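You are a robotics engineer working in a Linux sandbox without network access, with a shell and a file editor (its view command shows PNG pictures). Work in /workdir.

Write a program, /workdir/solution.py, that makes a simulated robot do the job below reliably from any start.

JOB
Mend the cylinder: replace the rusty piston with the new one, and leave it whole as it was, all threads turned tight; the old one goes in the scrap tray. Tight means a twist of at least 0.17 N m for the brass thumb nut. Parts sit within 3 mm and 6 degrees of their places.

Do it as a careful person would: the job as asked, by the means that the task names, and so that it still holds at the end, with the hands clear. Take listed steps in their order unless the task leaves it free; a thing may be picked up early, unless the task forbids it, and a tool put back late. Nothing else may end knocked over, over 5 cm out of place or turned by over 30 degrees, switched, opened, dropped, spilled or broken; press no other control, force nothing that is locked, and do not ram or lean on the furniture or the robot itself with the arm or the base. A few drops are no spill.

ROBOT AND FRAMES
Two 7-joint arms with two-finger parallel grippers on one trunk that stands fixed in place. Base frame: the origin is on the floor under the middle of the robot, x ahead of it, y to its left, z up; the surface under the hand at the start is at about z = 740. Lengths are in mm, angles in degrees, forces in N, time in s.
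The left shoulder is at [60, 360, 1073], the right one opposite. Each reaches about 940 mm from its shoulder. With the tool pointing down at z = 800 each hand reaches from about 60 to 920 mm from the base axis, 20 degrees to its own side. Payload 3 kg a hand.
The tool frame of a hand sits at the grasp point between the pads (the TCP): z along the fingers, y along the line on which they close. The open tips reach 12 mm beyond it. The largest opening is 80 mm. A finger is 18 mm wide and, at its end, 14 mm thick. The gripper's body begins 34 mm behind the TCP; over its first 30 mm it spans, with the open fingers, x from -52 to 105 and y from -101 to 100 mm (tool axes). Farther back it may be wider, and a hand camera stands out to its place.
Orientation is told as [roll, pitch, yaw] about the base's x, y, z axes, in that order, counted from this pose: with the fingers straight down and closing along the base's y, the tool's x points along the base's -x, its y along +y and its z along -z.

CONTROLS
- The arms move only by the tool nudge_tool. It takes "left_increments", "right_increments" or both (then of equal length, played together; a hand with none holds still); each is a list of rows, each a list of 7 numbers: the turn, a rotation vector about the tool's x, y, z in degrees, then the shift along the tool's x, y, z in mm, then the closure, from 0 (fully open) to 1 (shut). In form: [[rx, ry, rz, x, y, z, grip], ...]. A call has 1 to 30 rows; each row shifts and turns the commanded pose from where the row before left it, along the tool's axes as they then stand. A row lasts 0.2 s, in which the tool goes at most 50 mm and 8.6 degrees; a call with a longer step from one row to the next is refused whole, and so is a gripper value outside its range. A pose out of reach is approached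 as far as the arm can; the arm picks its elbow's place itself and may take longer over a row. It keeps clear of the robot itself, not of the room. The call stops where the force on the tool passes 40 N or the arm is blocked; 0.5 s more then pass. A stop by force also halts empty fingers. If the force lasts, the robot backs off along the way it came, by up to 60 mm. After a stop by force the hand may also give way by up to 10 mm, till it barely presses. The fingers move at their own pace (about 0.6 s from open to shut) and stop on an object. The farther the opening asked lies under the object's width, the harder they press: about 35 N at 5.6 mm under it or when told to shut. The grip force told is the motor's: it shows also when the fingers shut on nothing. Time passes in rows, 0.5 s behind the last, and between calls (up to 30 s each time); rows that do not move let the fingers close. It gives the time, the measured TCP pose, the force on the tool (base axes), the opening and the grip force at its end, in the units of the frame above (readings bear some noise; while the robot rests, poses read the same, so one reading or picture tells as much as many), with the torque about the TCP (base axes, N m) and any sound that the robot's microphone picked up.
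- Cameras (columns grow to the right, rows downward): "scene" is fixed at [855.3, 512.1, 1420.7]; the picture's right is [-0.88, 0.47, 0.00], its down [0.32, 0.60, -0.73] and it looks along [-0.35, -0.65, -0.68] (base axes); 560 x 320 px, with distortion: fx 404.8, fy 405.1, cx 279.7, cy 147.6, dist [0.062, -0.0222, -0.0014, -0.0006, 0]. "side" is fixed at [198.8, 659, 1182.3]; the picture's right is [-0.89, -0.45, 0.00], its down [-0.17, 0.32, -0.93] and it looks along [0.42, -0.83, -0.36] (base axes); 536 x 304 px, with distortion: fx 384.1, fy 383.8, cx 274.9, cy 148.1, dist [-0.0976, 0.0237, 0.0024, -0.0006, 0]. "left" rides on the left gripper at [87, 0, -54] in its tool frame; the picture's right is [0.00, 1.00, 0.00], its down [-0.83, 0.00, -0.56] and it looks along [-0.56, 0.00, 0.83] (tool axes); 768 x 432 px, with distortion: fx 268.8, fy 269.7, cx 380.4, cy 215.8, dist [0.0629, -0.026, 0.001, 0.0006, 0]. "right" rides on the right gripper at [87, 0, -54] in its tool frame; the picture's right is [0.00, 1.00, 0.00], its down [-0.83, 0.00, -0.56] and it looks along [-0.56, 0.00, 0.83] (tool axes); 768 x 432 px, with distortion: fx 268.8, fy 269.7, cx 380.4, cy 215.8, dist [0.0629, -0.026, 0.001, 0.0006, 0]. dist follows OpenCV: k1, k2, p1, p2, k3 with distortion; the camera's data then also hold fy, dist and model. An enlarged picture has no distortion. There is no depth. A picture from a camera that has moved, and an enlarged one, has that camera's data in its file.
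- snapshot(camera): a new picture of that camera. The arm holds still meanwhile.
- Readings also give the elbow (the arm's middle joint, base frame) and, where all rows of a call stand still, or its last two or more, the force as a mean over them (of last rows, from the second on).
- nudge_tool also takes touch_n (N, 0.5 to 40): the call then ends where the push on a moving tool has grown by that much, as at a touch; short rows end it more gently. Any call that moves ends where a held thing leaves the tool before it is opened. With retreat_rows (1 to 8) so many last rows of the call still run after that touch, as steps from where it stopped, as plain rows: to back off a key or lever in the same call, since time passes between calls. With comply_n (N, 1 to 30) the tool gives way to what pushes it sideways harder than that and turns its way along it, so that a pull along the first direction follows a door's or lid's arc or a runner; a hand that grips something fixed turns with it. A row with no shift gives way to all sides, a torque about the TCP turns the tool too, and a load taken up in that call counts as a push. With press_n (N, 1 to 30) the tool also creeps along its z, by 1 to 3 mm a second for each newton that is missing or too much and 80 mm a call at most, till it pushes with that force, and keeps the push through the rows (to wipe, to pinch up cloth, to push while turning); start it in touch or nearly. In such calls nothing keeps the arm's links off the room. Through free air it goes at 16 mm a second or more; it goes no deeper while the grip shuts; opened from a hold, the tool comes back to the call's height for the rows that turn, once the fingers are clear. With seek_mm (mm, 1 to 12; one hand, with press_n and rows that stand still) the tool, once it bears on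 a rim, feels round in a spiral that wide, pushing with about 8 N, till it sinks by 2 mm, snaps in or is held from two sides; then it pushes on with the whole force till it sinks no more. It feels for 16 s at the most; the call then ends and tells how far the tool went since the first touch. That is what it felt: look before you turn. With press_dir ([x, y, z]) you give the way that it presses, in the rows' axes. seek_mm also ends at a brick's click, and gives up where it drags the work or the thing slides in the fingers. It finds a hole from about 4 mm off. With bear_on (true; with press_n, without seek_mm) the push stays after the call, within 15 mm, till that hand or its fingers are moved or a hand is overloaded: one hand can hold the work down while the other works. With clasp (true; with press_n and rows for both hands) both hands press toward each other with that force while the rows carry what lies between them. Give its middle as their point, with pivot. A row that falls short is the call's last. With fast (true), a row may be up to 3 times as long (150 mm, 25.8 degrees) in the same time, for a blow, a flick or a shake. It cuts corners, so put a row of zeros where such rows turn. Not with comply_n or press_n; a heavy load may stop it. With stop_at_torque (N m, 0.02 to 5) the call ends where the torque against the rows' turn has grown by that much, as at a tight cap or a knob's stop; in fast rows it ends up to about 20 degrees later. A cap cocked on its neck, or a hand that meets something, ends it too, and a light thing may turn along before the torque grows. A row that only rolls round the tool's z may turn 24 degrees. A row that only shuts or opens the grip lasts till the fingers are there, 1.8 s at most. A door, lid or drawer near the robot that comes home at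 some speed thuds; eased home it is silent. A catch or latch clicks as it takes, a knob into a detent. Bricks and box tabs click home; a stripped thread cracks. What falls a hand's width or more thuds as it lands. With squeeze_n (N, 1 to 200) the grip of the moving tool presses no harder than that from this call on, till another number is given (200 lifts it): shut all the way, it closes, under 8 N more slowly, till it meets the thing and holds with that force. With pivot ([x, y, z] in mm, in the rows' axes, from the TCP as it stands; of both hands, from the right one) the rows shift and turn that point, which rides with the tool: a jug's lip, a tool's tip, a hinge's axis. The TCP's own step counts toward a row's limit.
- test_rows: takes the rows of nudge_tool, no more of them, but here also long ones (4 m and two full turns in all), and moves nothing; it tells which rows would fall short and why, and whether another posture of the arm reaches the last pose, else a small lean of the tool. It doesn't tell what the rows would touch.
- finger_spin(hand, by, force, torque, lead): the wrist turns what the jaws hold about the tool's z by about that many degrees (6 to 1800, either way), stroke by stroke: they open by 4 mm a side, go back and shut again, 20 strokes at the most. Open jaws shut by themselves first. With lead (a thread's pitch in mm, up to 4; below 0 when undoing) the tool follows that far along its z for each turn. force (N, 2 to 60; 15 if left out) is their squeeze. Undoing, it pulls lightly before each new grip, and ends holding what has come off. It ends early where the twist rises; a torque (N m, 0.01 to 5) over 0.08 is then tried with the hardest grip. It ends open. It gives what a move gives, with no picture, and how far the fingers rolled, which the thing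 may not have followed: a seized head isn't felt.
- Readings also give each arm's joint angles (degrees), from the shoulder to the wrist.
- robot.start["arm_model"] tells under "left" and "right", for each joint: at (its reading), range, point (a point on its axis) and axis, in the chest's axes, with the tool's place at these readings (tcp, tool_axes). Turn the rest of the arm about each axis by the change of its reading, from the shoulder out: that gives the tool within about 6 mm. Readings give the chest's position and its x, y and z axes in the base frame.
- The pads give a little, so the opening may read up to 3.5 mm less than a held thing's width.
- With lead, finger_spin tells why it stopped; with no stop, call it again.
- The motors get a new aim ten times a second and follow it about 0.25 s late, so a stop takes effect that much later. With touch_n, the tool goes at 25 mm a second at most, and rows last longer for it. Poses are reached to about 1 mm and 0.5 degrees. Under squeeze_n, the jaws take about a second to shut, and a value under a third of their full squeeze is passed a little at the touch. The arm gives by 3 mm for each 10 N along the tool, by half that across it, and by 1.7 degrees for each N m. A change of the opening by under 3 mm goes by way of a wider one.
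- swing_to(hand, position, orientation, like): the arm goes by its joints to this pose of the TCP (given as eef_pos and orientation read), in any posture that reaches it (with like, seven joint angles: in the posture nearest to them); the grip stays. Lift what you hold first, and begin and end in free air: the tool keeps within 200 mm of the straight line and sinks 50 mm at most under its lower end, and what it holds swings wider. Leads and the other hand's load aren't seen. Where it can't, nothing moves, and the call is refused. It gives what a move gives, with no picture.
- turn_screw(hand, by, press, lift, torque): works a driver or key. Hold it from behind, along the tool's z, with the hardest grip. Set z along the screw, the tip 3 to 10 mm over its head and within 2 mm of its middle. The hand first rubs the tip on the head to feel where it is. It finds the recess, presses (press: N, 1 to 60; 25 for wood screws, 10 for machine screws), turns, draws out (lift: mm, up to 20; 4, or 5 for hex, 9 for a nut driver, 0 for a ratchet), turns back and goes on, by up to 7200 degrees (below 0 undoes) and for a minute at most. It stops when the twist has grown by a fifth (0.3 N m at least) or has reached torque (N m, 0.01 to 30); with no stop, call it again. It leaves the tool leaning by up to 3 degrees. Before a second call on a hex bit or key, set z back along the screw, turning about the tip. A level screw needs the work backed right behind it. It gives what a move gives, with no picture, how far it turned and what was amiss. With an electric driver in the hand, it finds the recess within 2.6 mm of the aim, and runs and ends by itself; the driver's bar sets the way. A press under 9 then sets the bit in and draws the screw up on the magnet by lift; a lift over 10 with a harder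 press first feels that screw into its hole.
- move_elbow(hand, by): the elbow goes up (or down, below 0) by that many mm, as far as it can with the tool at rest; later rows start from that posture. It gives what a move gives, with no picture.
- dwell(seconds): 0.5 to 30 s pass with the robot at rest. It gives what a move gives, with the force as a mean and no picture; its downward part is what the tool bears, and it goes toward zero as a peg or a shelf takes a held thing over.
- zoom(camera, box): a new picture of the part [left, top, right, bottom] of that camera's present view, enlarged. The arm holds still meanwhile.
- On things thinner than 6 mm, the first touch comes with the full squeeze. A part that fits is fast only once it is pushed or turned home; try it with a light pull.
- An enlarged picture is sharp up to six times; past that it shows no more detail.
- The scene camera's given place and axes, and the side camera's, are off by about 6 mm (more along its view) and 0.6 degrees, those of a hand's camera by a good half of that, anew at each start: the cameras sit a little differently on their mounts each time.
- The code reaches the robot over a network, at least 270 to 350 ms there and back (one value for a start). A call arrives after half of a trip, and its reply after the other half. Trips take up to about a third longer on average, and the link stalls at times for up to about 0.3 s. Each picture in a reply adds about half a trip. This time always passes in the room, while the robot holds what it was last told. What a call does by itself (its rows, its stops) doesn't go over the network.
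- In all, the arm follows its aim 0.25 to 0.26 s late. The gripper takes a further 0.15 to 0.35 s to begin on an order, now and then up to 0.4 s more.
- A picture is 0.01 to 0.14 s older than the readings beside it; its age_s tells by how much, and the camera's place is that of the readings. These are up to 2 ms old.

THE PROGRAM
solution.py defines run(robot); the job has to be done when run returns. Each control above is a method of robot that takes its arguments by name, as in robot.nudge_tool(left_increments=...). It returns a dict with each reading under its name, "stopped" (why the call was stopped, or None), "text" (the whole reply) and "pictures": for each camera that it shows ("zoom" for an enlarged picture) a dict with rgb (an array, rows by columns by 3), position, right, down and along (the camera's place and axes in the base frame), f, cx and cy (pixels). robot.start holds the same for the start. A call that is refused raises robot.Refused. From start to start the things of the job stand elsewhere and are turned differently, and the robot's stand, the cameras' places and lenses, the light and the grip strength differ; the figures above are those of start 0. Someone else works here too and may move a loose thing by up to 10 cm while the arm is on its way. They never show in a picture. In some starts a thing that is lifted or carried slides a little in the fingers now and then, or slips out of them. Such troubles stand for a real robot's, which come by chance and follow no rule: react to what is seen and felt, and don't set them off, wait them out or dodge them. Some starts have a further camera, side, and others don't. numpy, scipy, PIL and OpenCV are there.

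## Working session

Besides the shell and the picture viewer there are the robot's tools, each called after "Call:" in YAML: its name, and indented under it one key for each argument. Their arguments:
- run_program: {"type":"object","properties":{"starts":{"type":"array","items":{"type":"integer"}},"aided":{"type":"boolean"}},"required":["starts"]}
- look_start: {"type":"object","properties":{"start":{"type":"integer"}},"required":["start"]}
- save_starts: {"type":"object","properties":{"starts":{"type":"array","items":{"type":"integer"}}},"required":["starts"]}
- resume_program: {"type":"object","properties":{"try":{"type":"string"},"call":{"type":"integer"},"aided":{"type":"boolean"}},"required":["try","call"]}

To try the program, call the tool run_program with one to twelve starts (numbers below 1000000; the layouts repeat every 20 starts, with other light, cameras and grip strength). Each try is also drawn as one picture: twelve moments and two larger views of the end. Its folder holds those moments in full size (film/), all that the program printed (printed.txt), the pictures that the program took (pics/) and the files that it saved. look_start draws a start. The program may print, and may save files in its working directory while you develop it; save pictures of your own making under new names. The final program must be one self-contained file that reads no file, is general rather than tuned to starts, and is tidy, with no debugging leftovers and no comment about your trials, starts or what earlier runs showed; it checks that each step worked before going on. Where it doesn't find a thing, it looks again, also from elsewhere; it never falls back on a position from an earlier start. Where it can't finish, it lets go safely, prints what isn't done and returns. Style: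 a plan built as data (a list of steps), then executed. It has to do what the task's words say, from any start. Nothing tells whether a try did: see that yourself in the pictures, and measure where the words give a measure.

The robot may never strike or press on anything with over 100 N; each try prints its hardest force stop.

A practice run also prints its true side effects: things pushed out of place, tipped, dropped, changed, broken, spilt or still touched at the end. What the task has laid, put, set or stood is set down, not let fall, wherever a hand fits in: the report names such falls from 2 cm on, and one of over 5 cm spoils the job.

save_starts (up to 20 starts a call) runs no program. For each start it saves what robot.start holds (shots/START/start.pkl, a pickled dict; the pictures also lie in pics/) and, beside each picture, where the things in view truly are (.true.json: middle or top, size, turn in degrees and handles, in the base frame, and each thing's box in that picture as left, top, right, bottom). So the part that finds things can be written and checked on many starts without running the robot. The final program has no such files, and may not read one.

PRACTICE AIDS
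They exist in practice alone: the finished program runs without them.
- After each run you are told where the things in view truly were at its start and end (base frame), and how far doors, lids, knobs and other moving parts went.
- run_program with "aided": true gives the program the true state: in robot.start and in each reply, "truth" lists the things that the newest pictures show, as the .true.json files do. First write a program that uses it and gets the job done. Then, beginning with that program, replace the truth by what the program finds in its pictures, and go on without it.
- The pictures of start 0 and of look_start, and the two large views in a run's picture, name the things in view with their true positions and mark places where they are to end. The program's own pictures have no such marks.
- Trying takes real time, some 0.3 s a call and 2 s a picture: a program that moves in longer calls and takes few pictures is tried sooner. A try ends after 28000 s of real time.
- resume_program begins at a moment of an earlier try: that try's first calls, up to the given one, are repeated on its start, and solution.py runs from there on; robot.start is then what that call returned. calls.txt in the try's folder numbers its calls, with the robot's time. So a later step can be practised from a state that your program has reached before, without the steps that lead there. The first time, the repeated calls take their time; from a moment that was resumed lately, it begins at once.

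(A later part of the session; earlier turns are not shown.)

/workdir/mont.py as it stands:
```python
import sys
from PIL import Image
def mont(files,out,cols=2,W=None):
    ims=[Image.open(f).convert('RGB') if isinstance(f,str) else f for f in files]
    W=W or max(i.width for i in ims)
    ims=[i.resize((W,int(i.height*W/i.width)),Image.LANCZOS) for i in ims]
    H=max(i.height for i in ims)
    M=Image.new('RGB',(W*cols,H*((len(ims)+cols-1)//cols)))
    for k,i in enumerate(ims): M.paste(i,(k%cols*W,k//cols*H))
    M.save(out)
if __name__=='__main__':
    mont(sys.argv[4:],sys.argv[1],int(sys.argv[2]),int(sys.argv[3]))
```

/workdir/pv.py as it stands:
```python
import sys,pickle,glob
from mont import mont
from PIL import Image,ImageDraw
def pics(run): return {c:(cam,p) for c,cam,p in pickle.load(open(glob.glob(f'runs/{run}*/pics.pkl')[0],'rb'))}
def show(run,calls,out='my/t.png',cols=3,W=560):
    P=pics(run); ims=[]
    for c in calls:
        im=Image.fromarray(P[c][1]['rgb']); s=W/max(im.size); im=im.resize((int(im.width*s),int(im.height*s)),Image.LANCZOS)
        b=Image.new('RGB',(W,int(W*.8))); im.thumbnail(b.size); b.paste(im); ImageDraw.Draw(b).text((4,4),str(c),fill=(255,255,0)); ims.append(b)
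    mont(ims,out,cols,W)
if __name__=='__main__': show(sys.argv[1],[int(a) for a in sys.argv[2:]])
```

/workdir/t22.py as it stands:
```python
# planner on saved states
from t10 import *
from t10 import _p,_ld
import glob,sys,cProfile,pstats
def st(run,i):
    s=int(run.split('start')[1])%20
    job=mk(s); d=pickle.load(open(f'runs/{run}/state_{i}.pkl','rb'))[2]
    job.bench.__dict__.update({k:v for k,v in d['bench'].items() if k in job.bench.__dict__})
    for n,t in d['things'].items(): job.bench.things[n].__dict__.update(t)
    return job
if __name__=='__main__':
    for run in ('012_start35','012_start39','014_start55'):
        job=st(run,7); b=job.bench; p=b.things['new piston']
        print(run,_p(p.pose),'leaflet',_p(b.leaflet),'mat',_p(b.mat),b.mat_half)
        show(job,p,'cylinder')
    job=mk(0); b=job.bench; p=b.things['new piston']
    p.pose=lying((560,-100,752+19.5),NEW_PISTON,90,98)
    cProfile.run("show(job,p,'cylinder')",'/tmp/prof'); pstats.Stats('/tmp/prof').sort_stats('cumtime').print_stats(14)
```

```bash
cd /workdir && printf '\n\n' >> src/p2.py; grep -v "^  #.*\(zoom\|snapshot\)" runs/035_start211/log.txt | cut -c1-260 | head -90
```

```text
  #75 t164.8 l n1  p[627.0, 93.8, 893.7] o[0.0, 0.3, 47.5] F[0.29, -0.25, -0.13] Tz-0.02 op10.1 J[34, 26, -10, 110, 6, 44, 68] E[245, 252, 1318]
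  #76 t165.8 l n1  p[626.3, 94.3, 909.2] o[0.0, 0.3, 47.5] F[-0.4, -0.2, -0.4] Tz-0.02 op10.1 J[34, 25, -10, 110, 6, 46, 69] E[237, 256, 1325]
STEP 3 at call 76: take off the first nut
  #77 t167.6 l n5  p[509.0, 61.0, 1012.0] o[0.0, 0.0, 14.5] F[0.6, 0.1, -0.7] Tz-0.01 op10.1 J[38, 2, -4, 125, 0, 53, 48] E[140, 303, 1383]
     TRUTH demonstration cylinder (669.0, 157.0, 805.0) 0 -139.0
     TRUTH new piston (677.0, 300.0, 799.0) 0 -17.0
     TRUTH cylinder cover (669.0, 157.0, 841.0) 0 -139.0
     TRUTH brass thumb nut (725.0, 105.0, 765.0) 90 -179.0
     TRUTH brass thumb nut (636.0, 128.0, 855.0) 0 -139.0
     TRUTH rusty piston (669.0, 157.0, 833.0) 0 -139.0
     TRUTH cylinder service board (654.0, 180.0, 746.0) 0 -91.0
     TRUTH scrap tray (712.0, -70.0, 767.0) 0 -91.0
     candidates: first nut  
  #79 t170.9 l n10  p[572.2, 202.2, 1007.8] o[-0.3, 0.0, -65.4] F[0.5, 0.1, 0.3] Tz0.03 op10.1 J[26, 2, -10, 126, 1, 52, -49] E[151, 330, 1384]
     candidates: first nut  
  #81 t173.4 l n6  p[513.2, 146.7, 1012.5] o[0.2, -0.3, -25.1] F[-0.4, -1.0, -0.6] Tz-0.01 op10.1 J[30, -4, -4, 133, -1, 51, 1] E[112, 338, 1391]
     candidates: first nut  
  #83 t177.2 l n12  p[572.7, -18.9, 1009.4] o[0.2, 0.2, 64.9] F[-0.6, 0.3, 0.6] Tz0.0 op10.1 J[41, 19, -5, 103, 2, 59, 100] E[198, 246, 1347]
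     TRUTH cylinder leaflet (961.0, 7.0, 873.0) 0 -81.0
     candidates: first nut [725. 105. 763.] 
  #85 t179.7 l n6  p[708.3, 55.0, 909.5] o[-0.1, 0.0, 68.9] F[-0.8, -0.2, 0.6] Tz-0.02 op10.1 J[31, 40, -8, 85, 6, 56, 91] E[293, 234, 1263]
  #87 t186.5 l n28  p[768.1, 132.6, 909.8] o[0.0, 0.2, -151.1] F[0.5, -0.2, -0.5] Tz0.01 op10.1 J[-2, 49, 28, 74, -24, 63, -122] E[347, 331, 1228]
  #89 t189.0 l n6  p[774.1, 96.4, 910.9] o[0.2, -0.1, 168.9] F[-0.4, 0.1, -0.8] Tz0.0 op10.1 J[-1, 55, 34, 66, -29, 67, -158] E[360, 318, 1199]
     fit_outline: brass n3 [723.79 103.47 754.83] yaw 0.00 tilt 0.0 miss 2.31 d [-0.53  0.06 -2.67] 
     measure: brass n3 [724.15 112.46 765.14] yaw -91.00 tilt 94.6 axis [-0.02 -1.   -0.08] (1.1s)
     settle: first nut fitted False proud 0.0 [724.15 112.46 765.14] yaw -91.00 tilt 94.6 
  #91 t195.7 l n22  p[551.9, 194.7, 1010.6] o[0.4, 0.1, -17.8] F[0.3, -0.4, -0.8] Tz0.02 op10.1 J[0, -1, 19, 129, 0, 52, 1] E[133, 335, 1390]
     fit_plate: 80.0 [668.61 157.7  752.  ] yaw -139.15 tilt 0.0 d [-0.31  0.79] 0.03 
     take_in: scrap tray [709. -66. 752.]; new piston [677. 301. 752.] 
  #93 t198.1 l n5  p[604.6, 70.7, 1008.2] o[0.0, -0.1, 19.3] F[-0.5, -0.2, -0.1] Tz0.0 op10.1 J[9, 16, 20, 108, -7, 57, 52] E[216, 306, 1352]
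     candidates: first nut  
  #95 t201.4 l n10  p[665.4, 219.8, 1010.5] o[-0.3, -0.2, -60.5] F[0.5, 0.1, 0.0] Tz0.01 op10.1 J[-9, 17, 24, 106, -8, 58, -43] E[230, 352, 1354]
     candidates: first nut  
  #97 t203.9 l n6  p[607.9, 156.5, 1008.1] o[0.0, 0.0, -20.1] F[0.7, -0.3, 0.3] Tz-0.06 op10.1 J[-1, 11, 22, 116, -5, 55, 4] E[196, 330, 1368]
     candidates: first nut  
  #99 t207.6 l n12  p[681.0, -4.5, 1010.8] o[0.1, 0.1, 69.5] F[0.3, -0.2, 0.2] Tz0.0 op10.1 J[21, 35, 13, 78, -8, 68, 104] E[287, 254, 1288]
     candidates: first nut [724. 105. 763.] 
  #101 t209.7 l n4  p[706.3, 59.5, 913.9] o[0.1, -0.3, 68.7] F[-0.4, -0.1, -0.2] Tz0.02 op10.1 J[16, 39, 11, 86, -9, 56, 98] E[307, 269, 1266]
  #103 t216.5 l n28  p[767.0, 129.0, 907.7] o[0.2, 0.0, -151.1] F[0.1, 0.1, 0.4] Tz0.02 op10.1 J[-11, 55, 44, 73, -38, 67, -115] E[357, 364, 1204]
  #105 t219.3 l n8  p[772.4, 95.1, 910.3] o[0.2, -0.1, 168.9] F[-0.4, 0.5, -0.1] Tz0.02 op10.1 J[-9, 61, 50, 66, -44, 72, -153] E[367, 344, 1181]
     fit_outline: brass n3 [723.83 103.22 754.76] yaw 0.00 tilt 0.0 miss 2.27 d [-0.52 -0.13 -2.79] 
     measure: brass n3 [724.04  93.8  763.87] yaw 89.70 tilt 86.0 axis [0.01 1.   0.07] (1.2s)
     settle: first nut fitted False proud 0.0 [724.04  93.8  763.87] yaw 89.70 tilt 86.0 
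     pick: first nut -> mat: None 
     push: first nut: right [692.62  96.98 786.3 ] tyaw -79.2 lean 40.0 by [30.92 -2.26  0.  ] (8.6s)
  #107 t237.0 l n28  p[349.8, 478.7, 1101.6] o[0.3, -0.2, 0.4] F[-0.1, -0.3, -0.2] Tz-0.02 op10.1 J[-65, -56, 34, 152, 28, 79, -49] E[8, 141, 1309]
  #108 t238.8 r n1  p[350.0, -478.9, 1100.3] o[-0.2, 0.0, 0.3] F[0.1, 0.13, -0.09] Tz-0.04 op0.0 J[-18, -45, -4, 154, -3, 71, -20] E[-102, -316, 1353]
  #109 t244.6 r n24  p[693.5, 97.6, 842.5] o[0.0, 40.3, -79.2] F[-0.2, 0.4, 1.0] Tz0.0 op0.0 J[12, 58, 25, 75, 27, 42, 85] E[352, -257, 1178]
  #110 t247.2 r n9 {'touch_n': 6.0} p[692.9, 97.4, 798.5] o[0.0, 39.8, -79.2] F[0.7, 0.0, 0.0] Tz0.03 op0.0 J[13, 63, 25, 73, 27, 40, 83] E[358, -252, 1153]
  #111 t248.6 r n3 {'touch_n': 6.0} p[691.6, 96.0, 786.0] o[0.1, 39.8, -79.2] F[-0.4, -0.1, -0.2] Tz0.01 op0.0 J[13, 64, 25, 73, 27, 40, 82] E[360, -254, 1146]
  #112 t249.6 r n1 {'touch_n': 6.0} p[692.6, 96.2, 786.1] o[0.0, 39.8, -79.2] F[1.1, -0.3, 0.4] Tz-0.01 op0.0 J[14, 64, 25, 72, 27, 40, 82] E[359, -250, 1145]
  #113 t251.7 r n11 {'touch_n': 5.0} p[705.4, 95.3, 786.3] o[0.0, 40.2, -79.2] F[0.1, 0.1, 0.1] Tz0.05 op0.0 J[14, 66, 24, 68, 26, 42, 83] E[360, -250, 1132] STOP stopped in row 7 (right hand): TOUCH
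  #114 t252.9 r n2 {'touch_n': 6.0} p[699.7, 96.9, 786.9] o[0.0, 40.3, -79.2] F[-0.6, -0.9, -0.3] Tz0.0 op0.0 J[14, 65, 24, 70, 27, 41, 83] E[362, -251, 1138]
Setback while trying to take off the first nut: no hand can get at the first nut.
  #115 t254.3 r n1  p[699.6, 96.8, 787.1] o[0.0, 40.3, -79.1] F[-0.41, -0.21, 0.59] Tz-0.01 op9.9 J[14, 65, 24, 70, 27, 41, 83] E[362, -251, 1138]
  #116 t256.5 r n7  p[698.8, 96.5, 913.4] o[-0.1, 40.2, -79.2] F[-0.8, 0.1, -0.8] Tz0.0 op10.0 J[12, 51, 24, 76, 27, 47, 88] E[339, -262, 1213]
  #117 t262.1 r n24  p[350.9, -479.9, 1098.5] o[0.1, -0.1, 0.3] F[-0.1, 0.6, 0.3] Tz0.0 op10.0 J[-17, -45, -5, 154, -4, 71, -19] E[-96, -321, 1351]
  #118 t266.1 l n15  p[616.2, 51.5, 1009.0] o[0.2, -0.1, 18.3] F[-0.1, 0.7, -0.1] Tz-0.01 op10.1 J[-90, -54, 98, 99, 55, 78, 16] E[143, 94, 1248]
     TRUTH brass thumb nut (727.0, 105.0, 764.0) 90 -179.0
     candidates: first nut  
  #120 t269.6 l n11  p[678.1, 202.9, 1009.9] o[-0.4, -0.3, -62.1] F[-0.3, -0.4, -0.9] Tz0.05 op10.1 J[-108, -42, 108, 100, 43, 71, -74] E[208, 163, 1287]
     candidates: first nut [728. 103. 767.] 
  #122 t273.4 l n12  p[688.6, 82.1, 907.5] o[0.1, -0.1, 29.6] F[-0.1, -0.3, -0.1] Tz0.03 op10.1 J[-106, -63, 109, 90, 62, 73, 23] E[215, 99, 1192]
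  #124 t278.7 l n20  p[744.9, 145.7, 910.8] o[-0.1, 0.1, -111.2] F[-1.2, -1.1, -0.1] Tz-0.01 op10.1 J[-124, -55, 126, 82, 46, 67, -116] E[276, 163, 1213]
  #126 t284.5 l n23  p[710.3, 60.3, 910.9] o[-0.1, -0.2, 69.0] F[0.0, 1.0, -0.5] Tz0.03 op10.1 J[-109, -69, 107, 81, 65, 78, 65] E[234, 101, 1166]
     fit_outline: brass n3 [727.36 102.27 753.93] yaw 0.00 tilt 0.0 miss 1.38 d [ 0.3  -1.68 -3.83] 
     measure: brass n3 [727.65  94.02 763.36] yaw 92.39 tilt 85.1 axis [-0.04  1.    0.09] (1.2s)
     settle: first nut fitted False proud 0.0 [727.65  94.02 763.36] yaw 92.39 tilt 85.1 
  #128 t289.4 l n11  p[552.3, 197.7, 1011.8] o[-0.2, 0.0, -18.6] F[0.8, 0.3, -0.1] Tz0.03 op10.1 J[-75, -40, 85, 126, 45, 66, -32] E[88, 149, 1318]
     fit_plate: 80.0 [668.61 157.53 752.  ] yaw -139.15 tilt 0.0 d [-0.31  0.62] 0.03 
     take_in: scrap tray [709. -66. 752.]; new piston [677. 301. 752.] 
  #130 t292.6 l n5  p[610.2, 56.0, 1007.9] o[-0.1, 0.1, 18.2] F[0.5, 0.3, 0.5] Tz0.0 op10.1 J[-89, -52, 98, 102, 54, 76, 16] E[134, 99, 1259]
     candidates: first nut  
  #132 t296.8 l n11  p[668.9, 201.7, 1010.1] o[0.2, 0.1, -61.6] F[0.2, 0.1, 0.0] Tz-0.02 op10.1 J[-106, -40, 108, 102, 41, 69, -72] E[198, 168, 1298]
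     candidates: first nut  
  #134 t299.2 l n6  p[611.1, 140.6, 1008.8] o[0.3, -0.2, -21.5] F[-0.8, -0.9, 0.0] Tz0.03 op10.1 J[-89, -44, 98, 111, 46, 70, -30] E[137, 132, 1295]
     candidates: first nut [725. 104. 770.] 
  #136 t302.1 l n7  p[687.7, 82.0, 912.1] o[0.0, 0.7, 28.5] F[0.3, 1.1, -1.1] Tz0.02 op10.1 J[-107, -62, 110, 90, 60, 73, 22] E[218, 106, 1197]
  #138 t306.9 l n18  p[740.3, 145.0, 910.4] o[0.1, 0.3, -111.2] F[1.2, -0.7, -0.1] Tz0.01 op10.1 J[-124, -54, 126, 83, 45, 66, -116] E[276, 160, 1222]
  #140 t312.7 l n23  p[708.0, 63.5, 909.7] o[-0.3, 0.0, 69.3] F[0.7, -0.4, 0.4] Tz0.02 op10.1 J[-109, -68, 108, 82, 65, 77, 65] E[230, 98, 1168]
     fit_outline: brass n3 [727.21 102.33 754.12] yaw 0.00 tilt 0.0 miss 1.34 d [ 0.28 -1.74 -3.78] 
     measure: brass n3 [727.34  94.06 763.85] yaw 91.76 tilt 86.5 axis [-0.03  1.    0.06] (1.4s)
     settle: first nut fitted False proud 0.0 [727.34  94.06 763.85] yaw 91.76 tilt 86.5 
     pick: first nut -> mat: None 
     push: first nut: right [695.62  97.24 786.3 ] tyaw -79.2 lean 40.0 by [30.92 -2.26  0.  ] (8.0s)
  #142 t328.5 l n20  p[354.2, 482.4, 1101.7] o[-0.2, 0.1, 0.1] F[-0.7, 1.3, -0.4] Tz0.01 op10.1 J[-63, -53, 33, 152, 26, 78, -48] E[6, 156, 1321]
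  #143 t329.9 r n1  p[351.5, -480.4, 1098.3] o[-0.1, 0.1, 0.1] F[0.11, 0.05, 0.08] Tz0.01 op0.2 J[-17, -44, -5, 154, -4, 70, -19] E[-98, -321, 1356]
  #144 t335.6 r n24  p[699.6, 97.8, 844.1] o[0.1, 40.2, -79.3] F[0.5, 0.4, 0.1] Tz-0.02 op0.2 J[14, 58, 24, 73, 28, 43, 85] E[352, -253, 1173]
  #145 t338.2 r n9 {'touch_n': 6.0} p[694.9, 97.7, 801.9] o[0.1, 40.1, -78.8] F[0.7, 0.1, 0.9] Tz-0.03 op0.2 J[14, 62, 24, 72, 28, 41, 82] E[359, -248, 1153]
  #146 t339.8 r n4 {'touch_n': 6.0} p[695.2, 97.2, 785.9] o[0.0, 40.1, -79.4] F[0.4, 0.1, -0.3] Tz0.02 op0.2 J[14, 64, 23, 71, 28, 40, 82] E[359, -246, 1140]
```

View /workdir/runs/035_start211/film.png

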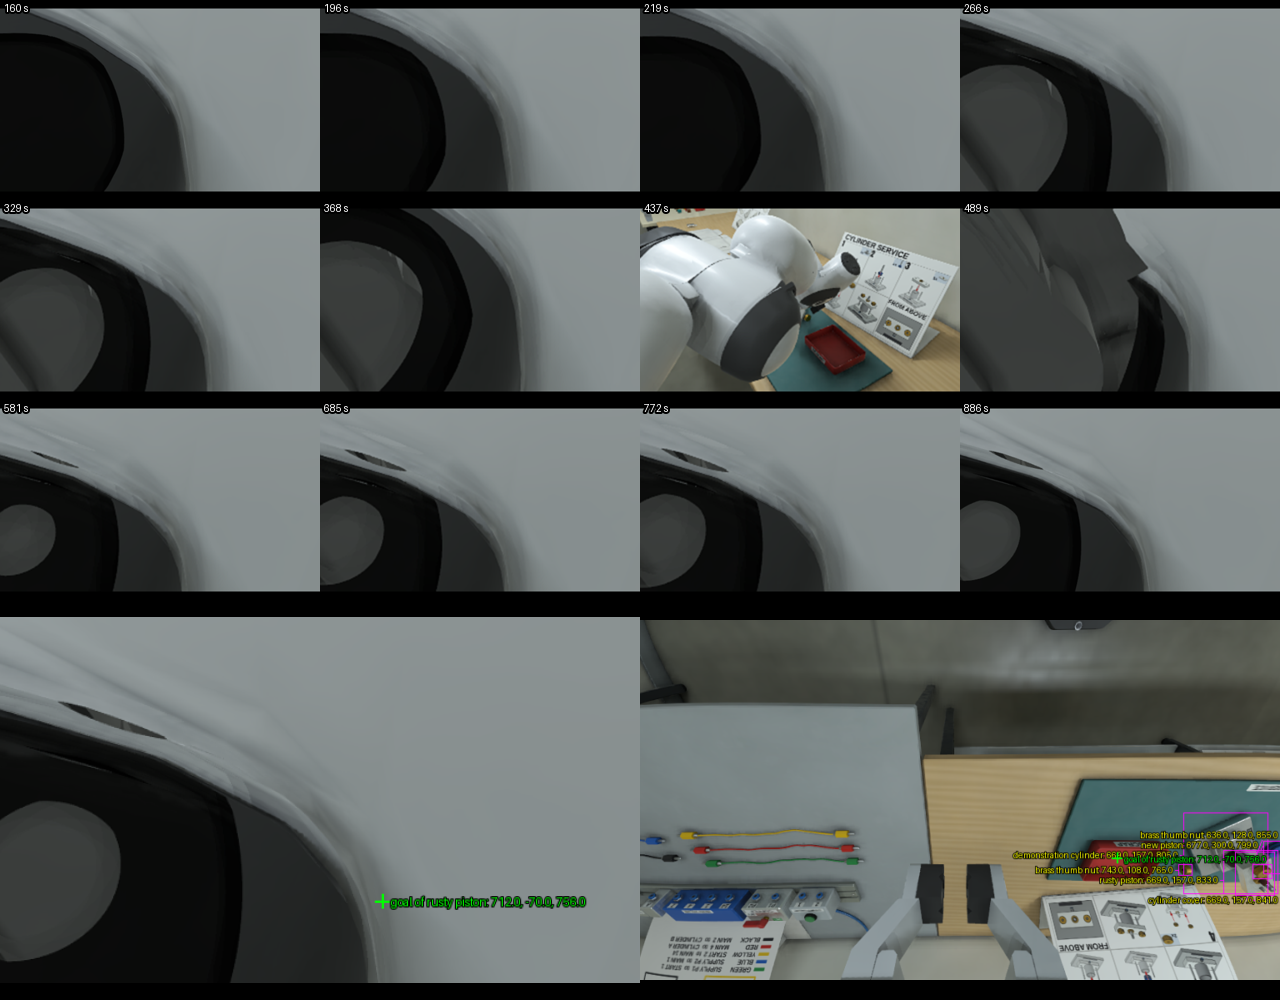

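```bash
cd /workdir && grep -n "push:\|'touch_n': 5.0\|TRUTH brass\|measure\|pick:" runs/035_start211/log.txt | cut -c1-250; cat pv2.py | head -30
```

```text
9:     TRUTH brass thumb nut (725.0, 105.0, 765.0) 90 -179.0
10:     TRUTH brass thumb nut (636.0, 128.0, 855.0) 0 -139.0
32:     measure: brass n3 [724.15 112.46 765.14] yaw -91.00 tilt 94.6 axis [-0.02 -1.   -0.08] (1.1s)
57:     measure: brass n3 [724.04  93.8  763.87] yaw 89.70 tilt 86.0 axis [0.01 1.   0.07] (1.2s)
59:     pick: first nut -> mat: None 
60:     push: first nut: right [692.62  96.98 786.3 ] tyaw -79.2 lean 40.0 by [30.92 -2.26  0.  ] (8.6s)
67:  #113 t251.7 r n11 {'touch_n': 5.0} p[705.4, 95.3, 786.3] o[0.0, 40.2, -79.2] F[0.1, 0.1, 0.1] Tz0.05 op0.0 J[14, 66, 24, 68, 26, 42, 83] E[360, -250, 1132] STOP stopped in row 7 (right hand): TOUCH
75:     TRUTH brass thumb nut (727.0, 105.0, 764.0) 90 -179.0
87:     measure: brass n3 [727.65  94.02 763.36] yaw 92.39 tilt 85.1 axis [-0.04  1.    0.09] (1.2s)
109:     measure: brass n3 [727.34  94.06 763.85] yaw 91.76 tilt 86.5 axis [-0.03  1.    0.06] (1.4s)
111:     pick: first nut -> mat: None 
112:     push: first nut: right [695.62  97.24 786.3 ] tyaw -79.2 lean 40.0 by [30.92 -2.26  0.  ] (8.0s)
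118:  #147 t341.9 r n11 {'touch_n': 5.0} p[706.2, 96.8, 786.3] o[0.0, 40.1, -79.4] F[-0.3, 0.3, -0.3] Tz-0.01 op0.2 J[15, 66, 23, 67, 28, 42, 83] E[359, -248, 1135] STOP stopped in row 6 (right hand): TOUCH
126:     TRUTH brass thumb nut (730.0, 106.0, 764.0) 90 -177.0
142:     measure: brass n3 [731.13  95.74 763.11] yaw 94.37 tilt 85.3 axis [-0.08  0.99  0.08] (1.3s)
164:     measure: brass n3 [732.84  98.69 771.49] tyaw 115.8 lean 33.6 axis [-0.24  0.5  -0.83] (1.5s)
166:     pick: first nut -> mat: None 
167:     push: first nut: right [699.36  97.7  786.3 ] tyaw -79.2 lean 40.0 by [30.92 -2.26  0.  ] (7.4s)
174:  #186 t443.9 r n11 {'touch_n': 5.0} p[712.4, 97.9, 789.2] o[0.1, 40.1, -79.2] F[-0.7, -0.6, 3.3] Tz-0.06 op0.0 J[16, 67, 21, 64, 29, 44, 83] E[357, -244, 1125] STOP stopped in row 7 (right hand): TOUCH
182:     TRUTH brass thumb nut (734.0, 107.0, 764.0) 90 -177.0
194:     measure: brass n3 [734.36  96.27 763.26] yaw 94.16 tilt 85.2 axis [-0.07  0.99  0.08] (1.6s)
216:     measure: brass n3 [734.39  96.4  763.1 ] yaw 93.89 tilt 85.0 axis [-0.07  0.99  0.09] (1.4s)
218:     pick: first nut -> mat: None 
219:     push: first nut: right [707.47  99.41 786.3 ] tyaw -79.2 lean 40.0 by [24.56 -8.54  0.  ] (7.4s)
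227:  #222 t537.0 r n9 {'touch_n': 5.0} p[716.1, 95.8, 786.5] o[0.2, 39.8, -78.8] F[-0.8, 0.2, -0.3] Tz0.02 op0.1 J[17, 67, 19, 63, 30, 46, 82] E[361, -239, 1122] STOP stopped in row 5 (right hand): TOUCH
235:     TRUTH brass thumb nut (743.0, 108.0, 765.0) 90 -172.0
247:     measure: brass n3 [744.45  97.43 763.69] yaw 98.49 tilt 85.2 axis [-0.15  0.99  0.08] (1.4s)
266:     measure: brass n3 [744.39  97.86 762.89] yaw 99.40 tilt 81.5 axis [-0.16  0.98  0.15] (1.5s)
268:     pick: first nut -> mat: None 
269:     push: first nut: None (6.9s)
284:     measure: brass n3 [744.06  96.82 765.23] yaw 95.99 tilt 92.2 axis [-0.1   0.99 -0.04] (1.7s)
303:     measure: brass n3 [744.65  97.64 763.23] yaw 100.33 tilt 83.6 axis [-0.18  0.98  0.11] (1.5s)
305:     pick: first nut -> mat: None 
306:     push: first nut: None (6.6s)
321:     measure: brass n3 [744.54  97.72 762.98] yaw 100.53 tilt 82.2 axis [-0.18  0.97  0.14] (1.5s)
340:     measure: brass n3 [743.94  96.72 765.12] yaw 96.25 tilt 92.5 axis [-0.11  0.99 -0.04] (1.3s)
342:     pick: first nut -> mat: None 
343:     push: first nut: None (6.2s)
358:     measure: brass n3 [743.85  96.85 765.54] yaw 95.94 tilt 93.2 axis [-0.1   0.99 -0.05] (1.3s)
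377:     measure: brass n3 [744.49  97.5  763.21] yaw 99.22 tilt 83.4 axis [-0.16  0.98  0.11] (1.5s)
379:     pick: first nut -> mat: None 
380:     push: first nut: None (6.3s)
395:     measure: brass n3 [744.35  97.16 763.87] yaw 98.59 tilt 85.4 axis [-0.15  0.99  0.08] (1.6s)
414:     measure: brass n3 [743.87  96.69 764.96] yaw 95.34 tilt 92.0 axis [-0.09  1.   -0.04] (1.4s)
416:     pick: first nut -> mat: None 
417:     push: first nut: None (6.4s)
432:     measure: brass n3 [744.44  97.37 763.44] yaw 99.05 tilt 85.1 axis [-0.16  0.98  0.08] (1.5s)
451:     measure: brass n3 [743.78  96.61 765.07] yaw 94.97 tilt 91.5 axis [-0.09  1.   -0.03] (1.3s)
453:     pick: first nut -> mat: None 
454:     push: first nut: None (6.3s)
import sys
from pv import pics
from mont import mont
from PIL import Image,ImageDraw
def show(items,out='my/t.png',cols=6,W=300,ratio=1.0):
    ims=[]; cache={}
    for run,c in items:
        P=cache.setdefault(run,None) or pics(run); cache[run]=P
        im=Image.fromarray(P[c][1]['rgb']); s=min(W/im.width,W*ratio/im.height); im=im.resize((int(im.width*s),int(im.height*s)),Image.LANCZOS)
        b=Image.new('RGB',(W,int(W*ratio))); b.paste(im); ImageDraw.Draw(b).text((4,4),f'{run[-2:]}#{c}',fill=(255,255,0)); ims.append(b)
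    mont(ims,out,cols,W)
def before(run,c,n=3):
    return [(run,k) for k in sorted(pics(run)) if k<=c][-n:]
if __name__=='__main__':
    it=[]
    for a in sys.argv[1:]:
        r,c=a.split(':'); it+=before(r,int(c))
    show(it)
```

Call:
resume_program:
  try: "030_start202"
  call: 272
  aided: true

```text
start 202: the program ran to its end; ended at 920 s after 123 calls; force stops 0; side effects: none; picture: runs/036_start202/film.png
truly, at the start (base frame, mm): demonstration cylinder middle [650.0, 0.0, 805.0], turned -123.0 degrees; new piston middle [678.0, 280.0, 799.0], turned -33.0 degrees; cylinder cover middle [650.0, 0.0, 841.0], turned -123.0 degrees; brass thumb nut middle [674.0, 37.0, 855.0], turned -123.0 degrees; brass thumb nut middle [626.0, -37.0, 855.0], turned -123.0 degrees; rusty piston middle [650.0, 0.0, 833.0], turned -123.0 degrees; scrap tray top [713.0, -235.0, 756.0], turned 91.0 degrees; scrap tray middle [713.0, -235.0, 767.0], turned -89.0 degrees; cylinder service board middle [649.0, 14.0, 746.0], turned -89.0 degrees
truly, at the end (base frame, mm): demonstration cylinder middle [650.0, 0.0, 805.0], turned -123.0 degrees; new piston middle [650.0, 0.0, 833.0], turned -66.0 degrees; cylinder cover middle [589.0, -97.0, 769.0], turned -41.0 degrees; brass thumb nut middle [579.0, 171.0, 759.0], turned -9.0 degrees; brass thumb nut middle [559.0, -122.0, 760.0], turned -2.0 degrees; rusty piston middle [710.0, -234.0, 803.0], turned -134.0 degrees; scrap tray top [713.0, -235.0, 756.0], turned 91.0 degrees
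Setback while trying to fit the cover: no hand can get at the cover.
Setback while trying to fit the cover: no hand can get at the cover.
Setback while trying to fit the cover: no hand can get at the cover.
Setback while trying to fit the cover: no hand can get at the cover.
Setback while trying to fit the cover: no hand can get at the cover.
Setback while trying to fit the cover: no hand can get at the cover.
Setback while trying to fit the cover: no hand can get at the cover.
Setback while trying to fit the cover: no hand can get at the cover.
Setback while trying to fit the cover: no hand can get at the cover.
Setback while trying to fit the cover: no hand can get at the cover.
Not done from fit the cover
```

```bash
cd /workdir && grep -n "push:\|'touch_n': 5.0\|TRUTH brass\|TRUTH cylinder cover\|measure\|pick:\|settle" runs/036_start202/log.txt | cut -c1-250 | head -50; cat t32.py
```

```text
8:     TRUTH cylinder cover (589.0, -97.0, 769.0) 15 -41.0
9:     TRUTH brass thumb nut (579.0, 171.0, 759.0) 0 -9.0
10:     TRUTH brass thumb nut (559.0, -122.0, 760.0) 0 -2.0
30:     measure: brass n3 [587.15 -99.4  757.07] yaw 139.74 tilt 14.4 axis [0.19 0.16 0.97] (2.4s)
31:     settle: cover fitted False proud 0.0 [587.15 -99.4  757.07] yaw -40.26 tilt 14.4 
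32:     pick: cover -> cylinder: None 
33:     pick: second nut -> mat: None 
34:     push: cover: None 
35:     push: second nut: None (5.9s)
54:     measure: brass n3 [587.29 -99.34 757.29] yaw 139.59 tilt 14.4 axis [0.19 0.16 0.97] (2.5s)
55:     settle: cover fitted False proud 0.0 [587.29 -99.34 757.29] yaw -40.41 tilt 14.4 
56:     pick: cover -> cylinder: None 
57:     pick: second nut -> mat: None 
58:     push: cover: None 
59:     push: second nut: None (6.2s)
78:     measure: brass n3 [586.92 -99.35 757.31] yaw 139.79 tilt 14.3 axis [0.19 0.16 0.97] (2.8s)
79:     settle: cover fitted False proud 0.0 [586.92 -99.35 757.31] yaw -40.21 tilt 14.3 
80:     pick: cover -> cylinder: None 
81:     pick: second nut -> mat: None 
82:     push: cover: None 
83:     push: second nut: None (6.4s)
102:     measure: brass n3 [586.98 -99.34 757.2 ] yaw -40.27 tilt 14.4 axis [0.19 0.16 0.97] (2.5s)
103:     settle: cover fitted False proud 0.0 [586.98 -99.34 757.2 ] yaw -40.27 tilt 14.4 
104:     pick: cover -> cylinder: None 
105:     pick: second nut -> mat: None 
106:     push: cover: None 
107:     push: second nut: None (6.2s)
126:     measure: brass n3 [587.14 -99.54 757.23] yaw -40.56 tilt 14.2 axis [0.18 0.16 0.97] (2.5s)
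127:     settle: cover fitted False proud 0.0 [587.14 -99.54 757.23] yaw -40.56 tilt 14.2 
128:     pick: cover -> cylinder: None 
129:     pick: second nut -> mat: None 
130:     push: cover: None 
131:     push: second nut: None (5.8s)
150:     measure: brass n3 [587.02 -99.36 757.01] yaw -40.40 tilt 14.3 axis [0.18 0.16 0.97] (2.3s)
151:     settle: cover fitted False proud 0.0 [587.02 -99.36 757.01] yaw -40.40 tilt 14.3 
152:     pick: cover -> cylinder: None 
153:     pick: second nut -> mat: None 
154:     push: cover: None 
155:     push: second nut: None (5.9s)
174:     measure: brass n3 [587.08 -99.5  757.48] yaw -40.35 tilt 14.3 axis [0.19 0.16 0.97] (2.6s)
175:     settle: cover fitted False proud 0.0 [587.08 -99.5  757.48] yaw -40.35 tilt 14.3 
176:     pick: cover -> cylinder: None 
177:     pick: second nut -> mat: None 
178:     push: cover: None 
179:     push: second nut: None (6.2s)
198:     measure: brass n3 [587.04 -99.32 757.25] yaw 139.67 tilt 14.4 axis [0.19 0.16 0.97] (2.6s)
199:     settle: cover fitted False proud 0.0 [587.04 -99.32 757.25] yaw -40.33 tilt 14.4 
200:     pick: cover -> cylinder: None 
201:     pick: second nut -> mat: None 
202:     push: cover: None 
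from t22 import *
from t10 import _p,_ld
import collections
def case(n):
    if n==211:
        job=st('030_start211',3); b=job.bench; t=b.things['first nut']; t.fitted=False; t.sure=True
        t.pose=lying((724.2,104.7,764.6),NUT,-90.5,92)
    else:
        job=st('030_start202',8); b=job.bench; t=b.things['cover']
        ax=unit(np.array([0.19,0.17,0.97])); R=frame(turn=np.degrees(np.arcsin(np.linalg.norm(np.cross((0,0,1),ax))))*unit(np.cross((0,0,1),ax)))
        t.pose=frame((587.1,-99.3,757.1))@R@upright((0,0,0),-40.4)
    return job,b,t
if __name__=='__main__':
  for n in (211,202):
    job,b,t=case(n); pl=job.planner(t); skin=apply(t.pose,t.kind.skin)
    print(n,'leaflet gap',b.before_leaflet(t.pose[:3,3]),'leaflet',b.leaflet is not None,'beyond',b.beyond_mat(skin).max())
    print([ (round(c,1),s.round()[:2].tolist()) for c,s in pl.ways_out(skin)])
    r=pl.push(); print(r and (r[0].name,_p(r[1]),(r[2]-r[1])[:3,3]))
    keep=Bench.before_leaflet
    Bench.before_leaflet=lambda self,p: np.full(np.shape(p)[:-1],200.0)
    r=pl.push(); print('noleaf',r and (r[0].name,_p(r[1]),(r[2]-r[1])[:3,3])); r=job.planner(t).pick('mat',job.arms[0]); print('   pick',r and (r[0].name,_p(r[2]),_ld(r[1])))
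    Bench.before_leaflet=keep; keep=Arm.strain,Arm.overreach
    Arm.strain=lambda self,tool,wound=0.0: np.zeros(tool.shape[:-2]); Arm.overreach=lambda self,tool: np.full(tool.shape[:-2],-100.0)
    r=pl.push(); print('noreach',r and (r[0].name,_p(r[1]),(r[2]-r[1])[:3,3])); r=job.planner(t).pick('mat',job.arms[0]); print('   pick',r and (r[0].name,_p(r[2]),_ld(r[1])))
    Arm.strain,Arm.overreach=keep
    if n==202:
        o=b.nuts[1]; o.pose=upright((559,-122,752),0); t0=time.time(); r=job.planner(o).push(); print('nut',r and (r[0].name,_p(r[1]),(r[2]-r[1])[:3,3]),time.time()-t0)
```

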